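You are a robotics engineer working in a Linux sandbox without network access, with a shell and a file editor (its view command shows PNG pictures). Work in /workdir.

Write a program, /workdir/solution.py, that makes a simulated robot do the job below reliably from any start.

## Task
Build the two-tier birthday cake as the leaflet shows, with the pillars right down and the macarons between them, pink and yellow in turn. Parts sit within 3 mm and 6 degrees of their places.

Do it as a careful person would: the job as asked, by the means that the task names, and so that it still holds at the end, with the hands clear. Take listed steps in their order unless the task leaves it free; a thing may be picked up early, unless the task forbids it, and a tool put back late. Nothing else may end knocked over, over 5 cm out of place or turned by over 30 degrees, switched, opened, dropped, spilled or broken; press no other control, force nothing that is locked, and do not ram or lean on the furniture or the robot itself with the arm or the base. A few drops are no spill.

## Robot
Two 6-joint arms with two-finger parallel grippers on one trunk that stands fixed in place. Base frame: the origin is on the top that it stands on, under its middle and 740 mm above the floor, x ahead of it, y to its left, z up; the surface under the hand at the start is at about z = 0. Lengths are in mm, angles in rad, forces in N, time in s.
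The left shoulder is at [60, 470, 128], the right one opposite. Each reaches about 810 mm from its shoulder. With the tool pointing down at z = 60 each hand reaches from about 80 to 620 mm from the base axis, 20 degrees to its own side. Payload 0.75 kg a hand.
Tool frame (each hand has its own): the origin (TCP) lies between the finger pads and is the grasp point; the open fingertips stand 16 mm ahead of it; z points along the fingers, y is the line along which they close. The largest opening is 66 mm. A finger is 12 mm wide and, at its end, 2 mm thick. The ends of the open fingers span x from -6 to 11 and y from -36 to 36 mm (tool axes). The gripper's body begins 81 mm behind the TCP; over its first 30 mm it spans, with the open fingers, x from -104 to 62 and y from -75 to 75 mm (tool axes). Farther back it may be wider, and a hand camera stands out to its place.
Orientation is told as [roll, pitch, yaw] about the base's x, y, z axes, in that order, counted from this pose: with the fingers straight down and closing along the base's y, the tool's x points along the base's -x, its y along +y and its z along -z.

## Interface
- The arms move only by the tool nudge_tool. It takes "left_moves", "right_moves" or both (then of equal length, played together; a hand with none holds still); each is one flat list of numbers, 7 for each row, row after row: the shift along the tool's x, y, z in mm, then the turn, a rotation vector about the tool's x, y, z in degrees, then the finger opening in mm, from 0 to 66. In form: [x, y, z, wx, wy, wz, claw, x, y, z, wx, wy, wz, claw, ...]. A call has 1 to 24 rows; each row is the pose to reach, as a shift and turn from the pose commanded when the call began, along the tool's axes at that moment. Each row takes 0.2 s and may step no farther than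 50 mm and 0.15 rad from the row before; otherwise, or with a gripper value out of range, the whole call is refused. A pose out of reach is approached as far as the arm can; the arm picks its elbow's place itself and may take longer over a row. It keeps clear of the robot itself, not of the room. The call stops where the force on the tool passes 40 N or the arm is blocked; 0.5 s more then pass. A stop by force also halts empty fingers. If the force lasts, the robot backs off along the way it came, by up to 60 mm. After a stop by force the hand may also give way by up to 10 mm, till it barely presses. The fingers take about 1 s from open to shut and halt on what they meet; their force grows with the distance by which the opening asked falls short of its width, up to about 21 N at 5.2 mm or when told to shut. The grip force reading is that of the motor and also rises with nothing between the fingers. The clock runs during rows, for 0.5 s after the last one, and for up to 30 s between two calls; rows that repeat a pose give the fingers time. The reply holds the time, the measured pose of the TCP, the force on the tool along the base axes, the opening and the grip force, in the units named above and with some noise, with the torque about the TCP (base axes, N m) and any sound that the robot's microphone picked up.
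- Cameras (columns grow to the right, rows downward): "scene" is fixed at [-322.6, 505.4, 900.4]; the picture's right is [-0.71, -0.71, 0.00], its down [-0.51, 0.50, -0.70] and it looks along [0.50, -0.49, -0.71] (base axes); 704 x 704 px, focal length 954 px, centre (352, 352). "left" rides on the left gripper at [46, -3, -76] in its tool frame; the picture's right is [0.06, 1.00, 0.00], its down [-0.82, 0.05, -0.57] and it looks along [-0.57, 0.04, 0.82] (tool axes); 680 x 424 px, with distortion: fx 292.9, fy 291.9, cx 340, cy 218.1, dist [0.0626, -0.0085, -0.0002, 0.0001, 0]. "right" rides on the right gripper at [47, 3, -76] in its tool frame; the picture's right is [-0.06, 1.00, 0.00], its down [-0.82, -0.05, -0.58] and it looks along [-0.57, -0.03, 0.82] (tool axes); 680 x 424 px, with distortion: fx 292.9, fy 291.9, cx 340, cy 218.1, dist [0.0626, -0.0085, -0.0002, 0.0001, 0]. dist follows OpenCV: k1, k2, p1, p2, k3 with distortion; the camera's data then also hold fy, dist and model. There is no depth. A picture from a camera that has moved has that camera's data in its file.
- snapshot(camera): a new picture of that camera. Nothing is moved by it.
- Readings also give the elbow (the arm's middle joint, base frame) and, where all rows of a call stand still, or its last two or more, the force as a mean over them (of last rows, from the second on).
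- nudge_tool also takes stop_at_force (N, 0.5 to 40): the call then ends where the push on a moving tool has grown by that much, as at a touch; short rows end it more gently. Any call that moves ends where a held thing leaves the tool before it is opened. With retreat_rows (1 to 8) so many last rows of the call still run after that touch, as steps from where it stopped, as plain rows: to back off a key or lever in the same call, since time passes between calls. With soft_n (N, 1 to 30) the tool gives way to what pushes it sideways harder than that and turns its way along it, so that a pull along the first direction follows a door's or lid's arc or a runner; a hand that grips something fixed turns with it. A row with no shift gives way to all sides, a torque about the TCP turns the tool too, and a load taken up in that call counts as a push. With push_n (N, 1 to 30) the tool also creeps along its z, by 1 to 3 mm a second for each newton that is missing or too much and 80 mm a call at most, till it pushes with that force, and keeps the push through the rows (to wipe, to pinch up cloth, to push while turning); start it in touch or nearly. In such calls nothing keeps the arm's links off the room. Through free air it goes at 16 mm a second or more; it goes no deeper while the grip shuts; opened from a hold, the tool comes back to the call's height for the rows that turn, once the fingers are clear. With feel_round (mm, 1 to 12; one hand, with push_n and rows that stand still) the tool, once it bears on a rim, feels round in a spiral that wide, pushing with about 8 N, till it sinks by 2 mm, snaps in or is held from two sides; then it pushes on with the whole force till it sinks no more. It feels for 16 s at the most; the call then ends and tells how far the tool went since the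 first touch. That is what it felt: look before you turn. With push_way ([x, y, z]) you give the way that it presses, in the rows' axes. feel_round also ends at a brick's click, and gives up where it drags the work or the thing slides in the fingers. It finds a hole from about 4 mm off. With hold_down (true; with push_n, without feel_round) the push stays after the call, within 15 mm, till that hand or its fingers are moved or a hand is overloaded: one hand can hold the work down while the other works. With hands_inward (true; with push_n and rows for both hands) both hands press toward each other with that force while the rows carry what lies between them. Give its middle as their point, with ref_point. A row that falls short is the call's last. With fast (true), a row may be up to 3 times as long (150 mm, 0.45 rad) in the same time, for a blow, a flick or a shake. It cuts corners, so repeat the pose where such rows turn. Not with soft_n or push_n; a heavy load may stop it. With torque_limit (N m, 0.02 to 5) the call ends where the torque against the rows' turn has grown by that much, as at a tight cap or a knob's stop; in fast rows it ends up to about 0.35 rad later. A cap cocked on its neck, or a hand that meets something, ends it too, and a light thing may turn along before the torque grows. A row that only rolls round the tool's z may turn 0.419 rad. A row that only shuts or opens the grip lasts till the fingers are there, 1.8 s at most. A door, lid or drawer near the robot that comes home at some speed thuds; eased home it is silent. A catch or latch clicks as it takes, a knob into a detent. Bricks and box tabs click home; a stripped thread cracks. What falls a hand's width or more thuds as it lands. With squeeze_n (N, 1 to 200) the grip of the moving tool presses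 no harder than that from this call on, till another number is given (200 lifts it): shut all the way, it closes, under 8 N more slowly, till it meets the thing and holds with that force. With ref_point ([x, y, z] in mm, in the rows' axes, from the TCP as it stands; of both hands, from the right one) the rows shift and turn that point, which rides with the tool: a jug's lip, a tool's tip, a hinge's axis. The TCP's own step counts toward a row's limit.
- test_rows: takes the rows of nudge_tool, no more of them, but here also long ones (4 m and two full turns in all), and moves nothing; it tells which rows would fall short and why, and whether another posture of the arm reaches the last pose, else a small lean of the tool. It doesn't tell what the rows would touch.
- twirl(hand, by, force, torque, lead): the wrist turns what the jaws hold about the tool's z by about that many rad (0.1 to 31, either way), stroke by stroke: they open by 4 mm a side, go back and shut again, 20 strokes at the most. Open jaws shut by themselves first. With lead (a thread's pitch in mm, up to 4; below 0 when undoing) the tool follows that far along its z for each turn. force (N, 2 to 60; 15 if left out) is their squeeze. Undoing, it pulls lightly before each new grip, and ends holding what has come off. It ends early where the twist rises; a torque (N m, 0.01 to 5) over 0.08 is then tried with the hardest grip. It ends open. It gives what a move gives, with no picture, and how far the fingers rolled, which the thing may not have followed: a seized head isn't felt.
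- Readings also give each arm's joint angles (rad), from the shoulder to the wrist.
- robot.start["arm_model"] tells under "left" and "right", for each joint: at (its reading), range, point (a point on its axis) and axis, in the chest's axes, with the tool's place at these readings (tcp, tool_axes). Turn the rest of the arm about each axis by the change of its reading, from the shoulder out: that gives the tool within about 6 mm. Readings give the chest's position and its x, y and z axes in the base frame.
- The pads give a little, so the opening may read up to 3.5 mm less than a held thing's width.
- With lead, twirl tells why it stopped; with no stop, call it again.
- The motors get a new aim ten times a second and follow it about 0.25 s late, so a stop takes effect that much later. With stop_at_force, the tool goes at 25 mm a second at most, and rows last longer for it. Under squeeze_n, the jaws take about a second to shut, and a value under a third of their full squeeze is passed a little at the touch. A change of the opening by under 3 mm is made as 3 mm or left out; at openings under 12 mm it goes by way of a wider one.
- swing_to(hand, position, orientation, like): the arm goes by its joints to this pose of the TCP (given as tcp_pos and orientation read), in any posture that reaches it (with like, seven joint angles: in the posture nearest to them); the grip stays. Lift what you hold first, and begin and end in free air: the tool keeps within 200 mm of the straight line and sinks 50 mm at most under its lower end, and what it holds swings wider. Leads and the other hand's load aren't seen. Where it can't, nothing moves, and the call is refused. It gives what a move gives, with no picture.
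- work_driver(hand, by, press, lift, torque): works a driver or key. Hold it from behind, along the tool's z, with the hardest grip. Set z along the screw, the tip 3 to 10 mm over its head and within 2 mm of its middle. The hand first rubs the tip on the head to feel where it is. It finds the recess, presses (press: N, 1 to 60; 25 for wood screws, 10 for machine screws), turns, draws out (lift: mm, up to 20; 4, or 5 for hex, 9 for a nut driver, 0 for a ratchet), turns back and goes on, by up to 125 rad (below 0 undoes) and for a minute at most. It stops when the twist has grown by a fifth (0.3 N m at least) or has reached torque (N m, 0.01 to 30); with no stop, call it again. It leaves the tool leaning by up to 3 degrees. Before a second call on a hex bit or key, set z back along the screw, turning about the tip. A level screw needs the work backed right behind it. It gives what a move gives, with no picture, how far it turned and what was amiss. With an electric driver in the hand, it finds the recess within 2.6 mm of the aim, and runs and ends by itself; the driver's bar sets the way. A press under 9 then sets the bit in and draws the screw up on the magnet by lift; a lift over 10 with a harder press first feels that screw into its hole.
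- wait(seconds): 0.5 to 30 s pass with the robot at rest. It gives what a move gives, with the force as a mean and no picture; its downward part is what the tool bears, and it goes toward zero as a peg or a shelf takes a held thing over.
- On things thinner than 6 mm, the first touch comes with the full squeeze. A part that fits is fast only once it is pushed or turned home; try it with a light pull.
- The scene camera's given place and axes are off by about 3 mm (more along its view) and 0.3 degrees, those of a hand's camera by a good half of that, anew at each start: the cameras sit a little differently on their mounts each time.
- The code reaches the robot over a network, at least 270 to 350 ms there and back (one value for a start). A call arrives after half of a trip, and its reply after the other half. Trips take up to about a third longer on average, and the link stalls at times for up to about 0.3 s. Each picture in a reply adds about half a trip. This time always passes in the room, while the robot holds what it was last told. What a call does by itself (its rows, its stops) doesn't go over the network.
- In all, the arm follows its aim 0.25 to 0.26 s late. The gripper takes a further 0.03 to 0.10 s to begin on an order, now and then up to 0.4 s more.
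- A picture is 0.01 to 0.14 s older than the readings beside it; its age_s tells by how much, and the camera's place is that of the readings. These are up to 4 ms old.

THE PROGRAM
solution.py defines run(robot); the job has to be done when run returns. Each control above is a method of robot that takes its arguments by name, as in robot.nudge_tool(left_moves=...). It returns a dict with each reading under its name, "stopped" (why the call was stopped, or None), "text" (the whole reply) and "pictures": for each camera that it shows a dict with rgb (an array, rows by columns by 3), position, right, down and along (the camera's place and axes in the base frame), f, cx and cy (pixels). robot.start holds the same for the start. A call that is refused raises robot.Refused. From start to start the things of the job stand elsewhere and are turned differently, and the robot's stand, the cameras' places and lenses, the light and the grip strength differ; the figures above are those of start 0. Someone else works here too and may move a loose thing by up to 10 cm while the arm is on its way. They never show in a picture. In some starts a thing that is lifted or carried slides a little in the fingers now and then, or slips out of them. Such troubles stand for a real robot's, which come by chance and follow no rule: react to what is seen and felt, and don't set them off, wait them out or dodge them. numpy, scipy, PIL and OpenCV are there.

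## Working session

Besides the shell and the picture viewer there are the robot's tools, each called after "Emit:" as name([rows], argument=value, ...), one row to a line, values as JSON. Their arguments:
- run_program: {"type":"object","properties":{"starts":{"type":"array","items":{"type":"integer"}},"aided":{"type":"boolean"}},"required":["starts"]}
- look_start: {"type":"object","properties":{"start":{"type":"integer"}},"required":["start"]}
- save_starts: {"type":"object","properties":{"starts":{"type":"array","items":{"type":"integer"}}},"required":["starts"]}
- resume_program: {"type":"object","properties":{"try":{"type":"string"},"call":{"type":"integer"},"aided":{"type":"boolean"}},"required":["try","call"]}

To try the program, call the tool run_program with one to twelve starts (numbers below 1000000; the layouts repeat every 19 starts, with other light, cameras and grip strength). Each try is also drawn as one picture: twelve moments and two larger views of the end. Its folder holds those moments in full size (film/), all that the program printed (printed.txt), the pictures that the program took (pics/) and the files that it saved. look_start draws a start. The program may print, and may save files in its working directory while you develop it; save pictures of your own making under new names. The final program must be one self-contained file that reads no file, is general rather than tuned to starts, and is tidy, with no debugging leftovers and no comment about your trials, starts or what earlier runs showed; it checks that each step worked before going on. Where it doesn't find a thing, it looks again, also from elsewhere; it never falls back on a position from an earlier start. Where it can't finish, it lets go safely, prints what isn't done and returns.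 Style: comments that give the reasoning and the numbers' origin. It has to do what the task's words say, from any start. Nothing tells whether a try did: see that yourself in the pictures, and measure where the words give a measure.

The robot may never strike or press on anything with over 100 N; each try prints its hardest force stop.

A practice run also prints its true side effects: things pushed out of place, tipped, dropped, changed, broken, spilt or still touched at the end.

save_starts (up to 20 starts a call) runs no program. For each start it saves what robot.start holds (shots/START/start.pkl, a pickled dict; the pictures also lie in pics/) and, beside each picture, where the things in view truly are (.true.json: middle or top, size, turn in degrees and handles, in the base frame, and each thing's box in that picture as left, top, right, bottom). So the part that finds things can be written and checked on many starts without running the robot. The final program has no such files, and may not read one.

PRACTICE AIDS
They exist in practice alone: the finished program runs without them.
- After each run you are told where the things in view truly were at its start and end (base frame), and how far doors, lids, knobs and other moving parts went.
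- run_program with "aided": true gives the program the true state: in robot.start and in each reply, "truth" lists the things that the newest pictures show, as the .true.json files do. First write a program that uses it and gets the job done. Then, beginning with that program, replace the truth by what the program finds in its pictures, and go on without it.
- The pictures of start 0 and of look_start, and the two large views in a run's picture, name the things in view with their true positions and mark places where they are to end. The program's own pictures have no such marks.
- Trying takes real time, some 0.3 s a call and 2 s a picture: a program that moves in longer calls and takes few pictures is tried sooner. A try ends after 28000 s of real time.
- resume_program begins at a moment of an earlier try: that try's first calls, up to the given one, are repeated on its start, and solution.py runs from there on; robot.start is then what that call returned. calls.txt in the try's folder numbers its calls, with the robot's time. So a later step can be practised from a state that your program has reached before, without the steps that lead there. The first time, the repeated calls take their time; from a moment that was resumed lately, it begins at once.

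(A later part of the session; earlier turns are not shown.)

```bash
cd /workdir; cat src/60_find.py; grep -v "~~MOVED" runs/041_start78/dbg.txt | sed -n '/SETBACK the right arm/,$p' | grep -v "cand \|candle\|leaflet\|block\|star" | cut -c1-130 | head -40
```

```text
# ------------------------------------------------------------------------------------------------
# Finding things. The pictures are cast onto levels above the work top: a thing shows where its
# colour, from all sides, fills its footprint and not the surroundings. Its outline then confirms it.
# ------------------------------------------------------------------------------------------------

CELL = 3.0
CELLS = np.stack(np.meshgrid(np.arange(-90, 780, CELL), np.arange(-660, 661, CELL), [0.0], indexing="ij"), -1)[:, :, 0]
SURROUND = 12.0


def chart(views, kind, height):
    """How much each cell of a level looks like a kind of thing, on average over the views that show it."""
    total, count = 0, 0
    for view in views:
        pixels = view.project(CELLS + UP * height)
        seen = view.shows(pixels)
        total, count = total + seen * likeness(kind, view.sample(pixels)), count + seen
    return (total / np.maximum(count, 1.5)).astype(np.float32)


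def stencil(bodies):
    """Weights around the origin: together one on the bodies' footprint, and minus one around it."""
    middle = int((max(np.abs(corners[:, :2]).max() for corners in bodies) + 2 * SURROUND) / CELL)
    inside = np.zeros((2 * middle + 1,) * 2, np.uint8)
    for corners in bodies:
        cv2.fillConvexPoly(inside, cv2.convexHull(np.int32((corners[:, 1::-1] / CELL + middle) * 16)), 1, shift=4)
    away = cv2.distanceTransform(1 - inside, cv2.DIST_L2, 3) * CELL
    around = (away > CELL) & (away <= CELL + SURROUND)
    return np.float32(inside / inside.sum() - around / around.sum())


def candidates(views, pieces, place, radius, sweep):
    """The poses in which these pieces show best, the best first: around a place, and turned within `sweep` degrees."""
    groups = {}
    for kind, corners in pieces:
        groups.setdefault(kind, []).append(corners)
    charts = {kind: chart(views, kind, np.vstack(bodies)[:, 2].mean()) for kind, bodies in groups.items()}
    yaws = np.radians(np.arange(-sweep / 2, sweep / 2, 7.5))
    scores = np.array([sum(cv2.filter2D(charts[kind], -1, stencil([corners @ about_z(yaw).T for corners in bodies]),
                                        borderType=cv2.BORDER_REPLICATE) for kind, bodies in groups.items()) for yaw in yaws])
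    score, poses = scores.max(axis=0) / len(groups), []
    score[np.linalg.norm((CELLS - place)[..., :2], axis=2) > radius] = 0
    top = score.max()
    while len(poses) < 6 and score.max() > max(0.05, 0.4 * top):
        cell = np.unravel_index(score.argmax(), score.shape)
        poses.append(pose(CELLS[cell], about_z(yaws[scores[:, cell[0], cell[1]].argmax()])))
        dbg('   cand', CELLS[cell][:2], round(float(np.degrees(bearing(poses[-1][:3, 0])))), '%.2f' % score[cell])
        score[np.linalg.norm(CELLS - CELLS[cell], axis=2) < 20] = 0
    return poses


# A hand's outlooks on its own side: x, y, yaw (degrees) and lean. They are above anything that may
# stand on the work top, and each spot of it lies in at least three of the ten pictures.
OUTLOOKS = ((100, 250, 0, 0.0), (300, 220, -15, 0.05), (330, 150, -165, 0.05), (250, 230, -90, 0.1), (260, 460, -90, 0.1))
OUTLOOK_HEIGHT = 315.0
# Of a thing's outline some 80 % is found where it truly is, and under a third where it is not.
BORNE_OUT, SURELY = 0.42, 0.72
NOWHERE = pose([5000, 0, 0])


def on_top(thing, shift, spin=0.0):
    """Doubts where a thing stands, but mostly not how high or how upright."""
    lean = 0.02 * shift * (thing.may_lean and thing.holder is None)
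    return thing.doubt([shift, shift, 39 * lean, lean, lean, spin])


def resting(shape):
    """The pose in which a loose thing rests on a level, over the origin."""
    if shape in RODS:
        tip, end = shape.lying
        return pose([-shape.long / 2, 0, tip], turn([0, np.pi / 2 + (tip - end) / shape.long, 0]) @ about_z(np.pi / 2))
    return pose(UP * RISER_TOP * (shape is TIER))


class Finder(Scene):
    """Keeps the stock of things. Those that are known to be somewhere are in `things` too."""

    def __init__(self, robot):
        super().__init__(robot)
        self.cake, self.tier, self.riser = (Thing(shape, NOWHERE) for shape in (CAKE, TIER, RISER))
        self.stock = [self.cake, Thing(LEAFLET, NOWHERE), self.tier]
        for shape in BLOCKS:
            block = Thing(shape, NOWHERE)
            self.stock += [block] + [Thing(shape.rod, NOWHERE @ pose([slot, 0, ROD_FOOT]), block) for slot in shape.slots]
        self.stock += [Thing(shape, NOWHERE) for shape in (STAR, *MACARONS.values(), *MACARONS.values())]
        self.surveys = 0

    def riders(self, base):
        return [thing for thing in self.stock if thing.holder is base]

    def survey(self):
        """Pictures of the whole work top; each survey takes them from somewhat other places."""
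        views = []
        shift, twist = 30 * heading(2.4 * self.surveys) * min(self.surveys, 1), 15 * np.sin(2.0 * self.surveys)
        self.surveys += 1
        for arm in self.arms:
            side = np.sign(arm.shoulder[1])
            for x, y, yaw, lean in OUTLOOKS:
                axes = tool_axes(side * np.radians(yaw + twist), lean)
                if self.try_travel(arm, pose(shift + [x, side * y, OUTLOOK_HEIGHT], axes)):
                    views.append(self.look(arm))
            self.rest(arm)
        return views

    def test(self, views, thing, shift, reaches):
        """Fits a thing and what rides on it, whatever earlier tests did to the views. Returns how well they agree."""
        group = [thing] + [rider for rider in self.riders(thing) if rider in self.things or thing not in self.things]
        for view in views:
            view.error.value[:] = 0
        on_top(thing, shift, 0.01 * shift * (thing.shape.spin > 15 or is_lying(thing.frame())))
        tally = self.match(views, group, reaches)
        # What is known and hidden is taken to be still there.
        scores = [agreement(tally, member, BORNE_OUT * (member in self.things)) for member in group]
        dbg('      test', thing.shape.name, thing.place, '%.0f' % np.degrees(bearing(thing.frame()[:3, 0])), np.round(scores, 2))
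        return (scores[0] + np.mean(scores)) / 2

    def sightings(self, views, thing):
        """Where a thing may be: on the work top, or a small part on the large cake. Poses and holders."""
        shape, rest = thing.shape, resting(thing.shape)
        marks = shape.marks + [(rod.pieces[0][0], apply(rod.local, rod.pieces[0][1]))
                               for rod in self.riders(thing) if shape in BLOCKS]
        places = [(None, rest, shape.whereabouts)]
        if shape in RODS or shape in MACARONS.values():
            places.append((self.cake, shifted(rest, UP * CAKE_TOP), (self.cake.place, 96, 360)))
        for base, rest, (place, radius, sweep) in places:
            others = [other for other in self.things if other is not base and thing not in other.holders]
            pieces = [(kind, apply(rest, corners)) for kind, corners in marks]
            sweep = sweep if is_lying(rest) else min(sweep, shape.spin)
            for frame in candidates([view.without(others) for view in views], pieces, place, radius, sweep):
                yield frame @ rest, base

    def take_stock(self, views):
        """Checks that each thing is where it was, and seeks it if that is in doubt."""
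        for thing in self.stock:
            if thing.holder is not None and thing.holder not in self.things:
                continue        # it is in a hand, or will be found with its holder
            found, before = NONE, thing.frame()
            if thing in self.things or thing.holder:
                # A part in its seat is far more likely there than anywhere else, and was measured better from near.
                score = self.test(views, thing, 3, (8, 4, 2)) + 0.25 * (thing.holder is not None)
                found = (score, (before if thing.holder else thing.frame(), thing.holder))
            self.things = [other for other in self.things if other is not thing]
            squash = thing.error.value[6]
            for frame, base in self.sightings(views, thing) if found[0] < SURELY else ():
                thing.put(frame, base)
                score = self.test(views, thing, 8, (16, 8, 4, 2))
                # Of the turns that look alike, it keeps the one nearest to what it had.
                found = best([found, (score, (nearest(spun(thing.shape, thing.frame()), before), base))])
                if found[0] >= SURELY:
                    break
            if found[0] > BORNE_OUT:
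                thing.put(*found[1], squash)
                self.things.append(thing)
            else:
                dbg('   LOST', thing.shape.name, found[0])
                thing.put(NOWHERE)
        if self.tier in self.things and self.tier.holder is None:
            self.riser.put(shifted(self.tier.frame(), -UP * RISER_TOP))
            self.things = list(dict.fromkeys(self.things + [self.riser]))

    def learn_fingers(self, view):
        """The fingers' ends are in each picture; they tell how the camera sits against them."""
        arm, view = view.arm, view.without([])
        view.blocked[:] = 0
        ends = Shape("fingers", [("black", finger_corners(FINGER, view.gap, side)) for side in (-1, 1)], [])
        fingers = Thing(ends, arm.tool, arm).doubt([0.3, 0.05, 0.3, 0, 0, 0], arm.tool[:3, :3])
        fit([view], [fingers], (10, 6, 3, 2), [arm.calibration])

    def balance(self, arm, views):
        """Most of what a survey sees in front of the robot is the grey work top."""
        cells = CELLS[50:190:4, 90:350:4]
        colours = [view.sample(view.project(cells), np.float32(view.raw))[view.shows(view.project(cells))] for view in views]
        arm.gain = 128 / np.median(np.vstack(colours), axis=0)
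        for view in views:
            view.balance(arm.gain)

    def circle(self, target, slants, distances):
        """Views of a point by both arms, at these (swing, tilt) from each shoulder's way to it and from above."""
        views = []
        for arm, (swing, tilt) in itertools.product(self.arms, slants):
            self.rest(self.other(arm))
            wanted = heading(bearing(target - arm.shoulder) + swing) * np.sin(tilt) - UP * np.cos(tilt)
            if self.post(arm, target, lambda sight: 12 * sight @ wanted, distances):
                views.append(self.look(arm))
        return views

    def get_bearings(self):
        """Finds the things, and with them how far the arms truly are from their readings.

        At first the pictures are off by centimetres, and only the large blue cake cannot be mistaken.
        """
        views = self.survey()
        for arm in self.arms:
            own = [view for view in views if view.arm is arm]
            if not own:
                raise Trouble(f"the {arm.side} hand cannot look around")
            arm.calibration = Unknown(USUAL_CALIBRATION, CALIBRATION_SPREAD)
            self.balance(arm, own)
            self.learn_fingers(own[0])
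        calibrations = [arm.calibration for arm in self.arms]
        beliefs = [calibration.cov for calibration in calibrations]
        glaze = Shape("glaze", CAKE.pieces[:1], [])
        blue = [on_top(Thing(glaze, frame), 20) for frame in candidates(views, glaze.pieces, *glaze.whereabouts[:2], 7)[:1]]
        if not blue or agreement(fit(views, blue, (36, 24, 14, 8, 5, 3), calibrations), *blue) < BORNE_OUT:
            raise Trouble("the large cake is not to be seen")
        self.take_stock(views)
        if self.cake not in self.things:
            raise Trouble("the large cake is not to be seen")
        slants = (0, 0.8), (-1.2, 0.6), (1.2, 0.6), (0, 0.3), (0.6, 0.5), (-0.6, 1.0)
        views += self.circle(self.cake.place + UP * (CAKE_TOP + 5), slants, (230, 280))
        for calibration, cov in zip(calibrations, beliefs):
            calibration.cov = cov
        things = [thing for thing in self.things if thing.pieces and thing.shape is not LEAFLET]
        for thing in things:
            on_top(thing, *((0.5,) if thing.holder else (10, 0.1 * (thing.shape.spin > 15))))
        self.match(views, things, (16, 10, 6, 4, 2), calibrations)
        dbg('bearings', record(self, views, things), np.sqrt(np.mean([v.error.value ** 2 for v in views], 0)) * [1, 1, 1, 57, 57, 57])
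        self.take_stock(views)
!!! SETBACK the right arm was held up on its way call 373 t 772.0
      test large cake [293.46  -5.5    0.  ] -34 [0.39 0.   0.04 0.12 0.01 0.   0.   0.   0.  ]
      test large cake [284.36 -35.19  -0.  ] 5 [0.02 0.12 0.03 0.1  0.14 0.   0.01 0.01 0.  ]
      test large cake [314.27  45.22   0.  ] 2 [0.   0.06 0.01 0.05 0.   0.   0.   0.   0.  ]
      test large cake [251.01  25.32  -0.  ] 9 [0.01 0.   0.   0.03 0.04 0.   0.   0.   0.  ]
      test large cake [299.43 -12.34  -0.  ] -15 [0.09 0.06 0.17 0.1  0.02 0.   0.   0.   0.  ]
      test large cake [293.5    5.82  -0.  ] -61 [0.06 0.   0.45 0.1  0.01 0.   0.   0.   0.  ]
   LOST large cake 0.22435897435897437
      test top tier [ 383.8  -135.11   50.  ] -17 [0.09]
      test top tier [ 364.24 -174.95   50.  ] -15 [0.01]
      test top tier [ 384.03 -149.74   50.  ] -8 [0.05]
      test top tier [ 384.41 -137.02   50.  ] -45 [0.11]
      test top tier [ 397.02 -112.     50.  ] -36 [0.04]
      test top tier [557.86 387.81  50.  ] 30 [0.06]
   LOST top tier 0.11224489795918367
=== STEP 1 call 397 t 825.1 real 1272 cpu 142
!!! SETBACK a pillar or its place is not to be seen call 397 t 825.1
      test large cake [293.45  -5.79   0.  ] -25 [0.42 0.06 0.08 0.07 0.03 0.   0.   0.   0.  ]
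      test large cake [260.46  19.07  -0.  ] 31 [0.03 0.08 0.08 0.06 0.   0.   0.   0.   0.  ]
      test large cake [306.07  29.15  -0.  ] 3 [0.   0.09 0.01 0.02 0.05 0.   0.   0.   0.  ]
      test large cake [282.64 -43.21  -0.  ] -2 [0.03 0.08 0.   0.04 0.11 0.   0.04 0.   0.  ]
      test large cake [294.41  -4.8   -0.  ] -29 [0.34 0.02 0.1  0.03 0.05 0.   0.   0.   0.  ]
      test large cake [323.91 -28.73   0.  ] 17 [0.04 0.02 0.04 0.04 0.   0.   0.   0.   0.  ]
   LOST large cake 0.2448262104627483
      test top tier [ 382.07 -133.85   50.  ] -0 [0.06]
      test top tier [ 385.   -137.47   50.  ] -34 [0.1]
      test top tier [389.42 -96.58  50.  ] -3 [0.03]
      test top tier [  56.62 -188.9    50.  ] -45 [0.01]
      test top tier [ 366.39 -106.73   50.  ] 42 [0.03]
      test top tier [ 385.47 -153.1    50.  ] -2 [0.05]
   LOST top tier 0.10303322099181512
=== STEP 1 call 420 t 896.0 real 1373 cpu 165
!!! SETBACK a pillar or its place is not to be seen call 420 t 896.0
END call 420 t 896.0 real 1373 cpu 165
```

```bash
cd /workdir; ls; wc -l src/*
```

```text
build.sh
dev
pics
runs
shots
solution.py
src
start0
tab.py
v
v_list.txt
   116 src/10_geo.py
   322 src/20_arm.py
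   376 src/30_vision.py
   233 src/40_things.py
   180 src/50_moves.py
   180 src/55_grips.py
   218 src/60_find.py
   385 src/70_skills.py
   176 src/80_job.py
  2186 total
```

```bash
cd /workdir; cat src/60_find*
```

```text
# ------------------------------------------------------------------------------------------------
# Finding things. The pictures are cast onto levels above the work top: a thing shows where its
# colour, from all sides, fills its footprint and not the surroundings. Its outline then confirms it.
# ------------------------------------------------------------------------------------------------

CELL = 3.0
CELLS = np.stack(np.meshgrid(np.arange(-90, 780, CELL), np.arange(-660, 661, CELL), [0.0], indexing="ij"), -1)[:, :, 0]
SURROUND = 12.0


def chart(views, kind, height):
    """How much each cell of a level looks like a kind of thing, on average over the views that show it."""
    total, count = 0, 0
    for view in views:
        pixels = view.project(CELLS + UP * height)
        seen = view.shows(pixels)
        total, count = total + seen * likeness(kind, view.sample(pixels)), count + seen
    return (total / np.maximum(count, 1.5)).astype(np.float32)


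def stencil(bodies):
    """Weights around the origin: together one on the bodies' footprint, and minus one around it."""
    middle = int((max(np.abs(corners[:, :2]).max() for corners in bodies) + 2 * SURROUND) / CELL)
    inside = np.zeros((2 * middle + 1,) * 2, np.uint8)
    for corners in bodies:
        cv2.fillConvexPoly(inside, cv2.convexHull(np.int32((corners[:, 1::-1] / CELL + middle) * 16)), 1, shift=4)
    away = cv2.distanceTransform(1 - inside, cv2.DIST_L2, 3) * CELL
    around = (away > CELL) & (away <= CELL + SURROUND)
    return np.float32(inside / inside.sum() - around / around.sum())


def candidates(views, pieces, place, radius, sweep):
    """The poses in which these pieces show best, the best first: around a place, and turned within `sweep` degrees."""
    groups = {}
    for kind, corners in pieces:
        groups.setdefault(kind, []).append(corners)
    charts = {kind: chart(views, kind, np.vstack(bodies)[:, 2].mean()) for kind, bodies in groups.items()}
    yaws = np.radians(np.arange(-sweep / 2, sweep / 2, 7.5))
    scores = np.array([sum(cv2.filter2D(charts[kind], -1, stencil([corners @ about_z(yaw).T for corners in bodies]),
                                        borderType=cv2.BORDER_REPLICATE) for kind, bodies in groups.items()) for yaw in yaws])
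    score, poses = scores.max(axis=0) / len(groups), []
    score[np.linalg.norm((CELLS - place)[..., :2], axis=2) > radius] = 0
    top = score.max()
    while len(poses) < 6 and score.max() > max(0.05, 0.4 * top):
        cell = np.unravel_index(score.argmax(), score.shape)
        poses.append(pose(CELLS[cell], about_z(yaws[scores[:, cell[0], cell[1]].argmax()])))
        dbg('   cand', CELLS[cell][:2], round(float(np.degrees(bearing(poses[-1][:3, 0])))), '%.2f' % score[cell])
        score[np.linalg.norm(CELLS - CELLS[cell], axis=2) < 20] = 0
    return poses


# A hand's outlooks on its own side: x, y, yaw (degrees) and lean. They are above anything that may
# stand on the work top, and each spot of it lies in at least three of the ten pictures.
OUTLOOKS = ((100, 250, 0, 0.0), (300, 220, -15, 0.05), (330, 150, -165, 0.05), (250, 230, -90, 0.1), (260, 460, -90, 0.1))
OUTLOOK_HEIGHT = 315.0
# Of a thing's outline some 80 % is found where it truly is, and under a third where it is not.
BORNE_OUT, SURELY = 0.42, 0.72
NOWHERE = pose([5000, 0, 0])


def on_top(thing, shift, spin=0.0):
    """Doubts where a thing stands, but mostly not how high or how upright."""
    lean = 0.02 * shift * (thing.may_lean and thing.holder is None)
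    return thing.doubt([shift, shift, 39 * lean, lean, lean, spin])


def resting(shape):
    """The pose in which a loose thing rests on a level, over the origin."""
    if shape in RODS:
        tip, end = shape.lying
        return pose([-shape.long / 2, 0, tip], turn([0, np.pi / 2 + (tip - end) / shape.long, 0]) @ about_z(np.pi / 2))
    return pose(UP * RISER_TOP * (shape is TIER))


class Finder(Scene):
    """Keeps the stock of things. Those that are known to be somewhere are in `things` too."""

    def __init__(self, robot):
        super().__init__(robot)
        self.cake, self.tier, self.riser = (Thing(shape, NOWHERE) for shape in (CAKE, TIER, RISER))
        self.stock = [self.cake, Thing(LEAFLET, NOWHERE), self.tier]
        for shape in BLOCKS:
            block = Thing(shape, NOWHERE)
            self.stock += [block] + [Thing(shape.rod, NOWHERE @ pose([slot, 0, ROD_FOOT]), block) for slot in shape.slots]
        self.stock += [Thing(shape, NOWHERE) for shape in (STAR, *MACARONS.values(), *MACARONS.values())]
        self.surveys = 0

    def riders(self, base):
        return [thing for thing in self.stock if thing.holder is base]

    def survey(self):
        """Pictures of the whole work top; each survey takes them from somewhat other places."""
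        views = []
        shift, twist = 30 * heading(2.4 * self.surveys) * min(self.surveys, 1), 15 * np.sin(2.0 * self.surveys)
        self.surveys += 1
        for arm in self.arms:
            side = np.sign(arm.shoulder[1])
            for x, y, yaw, lean in OUTLOOKS:
                axes = tool_axes(side * np.radians(yaw + twist), lean)
                if self.try_travel(arm, pose(shift + [x, side * y, OUTLOOK_HEIGHT], axes)):
                    views.append(self.look(arm))
            self.rest(arm)
        return views

    def test(self, views, thing, shift, reaches):
        """Fits a thing and what rides on it, whatever earlier tests did to the views. Returns how well they agree."""
        group = [thing] + [rider for rider in self.riders(thing) if rider in self.things or thing not in self.things]
        for view in views:
            view.error.value[:] = 0
        on_top(thing, shift, 0.01 * shift * (thing.shape.spin > 15 or is_lying(thing.frame())))
        tally = self.match(views, group, reaches)
        # What is known and hidden is taken to be still there.
        scores = [agreement(tally, member, BORNE_OUT * (member in self.things)) for member in group]
        dbg('      test', thing.shape.name, thing.place, '%.0f' % np.degrees(bearing(thing.frame()[:3, 0])), np.round(scores, 2))
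        return (scores[0] + np.mean(scores)) / 2

    def sightings(self, views, thing):
        """Where a thing may be: on the work top, or a small part on the large cake. Poses and holders."""
        shape, rest = thing.shape, resting(thing.shape)
        marks = shape.marks + [(rod.pieces[0][0], apply(rod.local, rod.pieces[0][1]))
                               for rod in self.riders(thing) if shape in BLOCKS]
        places = [(None, rest, shape.whereabouts)]
        if shape in RODS or shape in MACARONS.values():
            places.append((self.cake, shifted(rest, UP * CAKE_TOP), (self.cake.place, 96, 360)))
        for base, rest, (place, radius, sweep) in places:
            others = [other for other in self.things if other is not base and thing not in other.holders]
            pieces = [(kind, apply(rest, corners)) for kind, corners in marks]
            sweep = sweep if is_lying(rest) else min(sweep, shape.spin)
            for frame in candidates([view.without(others) for view in views], pieces, place, radius, sweep):
                yield frame @ rest, base

    def take_stock(self, views):
        """Checks that each thing is where it was, and seeks it if that is in doubt."""
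        for thing in self.stock:
            if thing.holder is not None and thing.holder not in self.things:
                continue        # it is in a hand, or will be found with its holder
            found, before = NONE, thing.frame()
            if thing in self.things or thing.holder:
                # A part in its seat is far more likely there than anywhere else, and was measured better from near.
                score = self.test(views, thing, 3, (8, 4, 2)) + 0.25 * (thing.holder is not None)
                found = (score, (before if thing.holder else thing.frame(), thing.holder))
            self.things = [other for other in self.things if other is not thing]
            squash = thing.error.value[6]
            for frame, base in self.sightings(views, thing) if found[0] < SURELY else ():
                thing.put(frame, base)
                score = self.test(views, thing, 8, (16, 8, 4, 2))
                # Of the turns that look alike, it keeps the one nearest to what it had.
                found = best([found, (score, (nearest(spun(thing.shape, thing.frame()), before), base))])
                if found[0] >= SURELY:
                    break
            if found[0] > BORNE_OUT:
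                thing.put(*found[1], squash)
                self.things.append(thing)
            else:
                dbg('   LOST', thing.shape.name, found[0])
                thing.put(NOWHERE)
        if self.tier in self.things and self.tier.holder is None:
            self.riser.put(shifted(self.tier.frame(), -UP * RISER_TOP))
            self.things = list(dict.fromkeys(self.things + [self.riser]))

    def learn_fingers(self, view):
        """The fingers' ends are in each picture; they tell how the camera sits against them."""
        arm, view = view.arm, view.without([])
        view.blocked[:] = 0
        ends = Shape("fingers", [("black", finger_corners(FINGER, view.gap, side)) for side in (-1, 1)], [])
        fingers = Thing(ends, arm.tool, arm).doubt([0.3, 0.05, 0.3, 0, 0, 0], arm.tool[:3, :3])
        fit([view], [fingers], (10, 6, 3, 2), [arm.calibration])

    def balance(self, arm, views):
        """Most of what a survey sees in front of the robot is the grey work top."""
        cells = CELLS[50:190:4, 90:350:4]
        colours = [view.sample(view.project(cells), np.float32(view.raw))[view.shows(view.project(cells))] for view in views]
        arm.gain = 128 / np.median(np.vstack(colours), axis=0)
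        for view in views:
            view.balance(arm.gain)

    def circle(self, target, slants, distances):
        """Views of a point by both arms, at these (swing, tilt) from each shoulder's way to it and from above."""
        views = []
        for arm, (swing, tilt) in itertools.product(self.arms, slants):
            self.rest(self.other(arm))
            wanted = heading(bearing(target - arm.shoulder) + swing) * np.sin(tilt) - UP * np.cos(tilt)
            if self.post(arm, target, lambda sight: 12 * sight @ wanted, distances):
                views.append(self.look(arm))
        return views

    def get_bearings(self):
        """Finds the things, and with them how far the arms truly are from their readings.

        At first the pictures are off by centimetres, and only the large blue cake cannot be mistaken.
        """
        views = self.survey()
        for arm in self.arms:
            own = [view for view in views if view.arm is arm]
            if not own:
                raise Trouble(f"the {arm.side} hand cannot look around")
            arm.calibration = Unknown(USUAL_CALIBRATION, CALIBRATION_SPREAD)
            self.balance(arm, own)
            self.learn_fingers(own[0])
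        calibrations = [arm.calibration for arm in self.arms]
        beliefs = [calibration.cov for calibration in calibrations]
        glaze = Shape("glaze", CAKE.pieces[:1], [])
        blue = [on_top(Thing(glaze, frame), 20) for frame in candidates(views, glaze.pieces, *glaze.whereabouts[:2], 7)[:1]]
        if not blue or agreement(fit(views, blue, (36, 24, 14, 8, 5, 3), calibrations), *blue) < BORNE_OUT:
            raise Trouble("the large cake is not to be seen")
        self.take_stock(views)
        if self.cake not in self.things:
            raise Trouble("the large cake is not to be seen")
        slants = (0, 0.8), (-1.2, 0.6), (1.2, 0.6), (0, 0.3), (0.6, 0.5), (-0.6, 1.0)
        views += self.circle(self.cake.place + UP * (CAKE_TOP + 5), slants, (230, 280))
        for calibration, cov in zip(calibrations, beliefs):
            calibration.cov = cov
        things = [thing for thing in self.things if thing.pieces and thing.shape is not LEAFLET]
        for thing in things:
            on_top(thing, *((0.5,) if thing.holder else (10, 0.1 * (thing.shape.spin > 15))))
        self.match(views, things, (16, 10, 6, 4, 2), calibrations)
        dbg('bearings', record(self, views, things), np.sqrt(np.mean([v.error.value ** 2 for v in views], 0)) * [1, 1, 1, 57, 57, 57])
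        self.take_stock(views)
```

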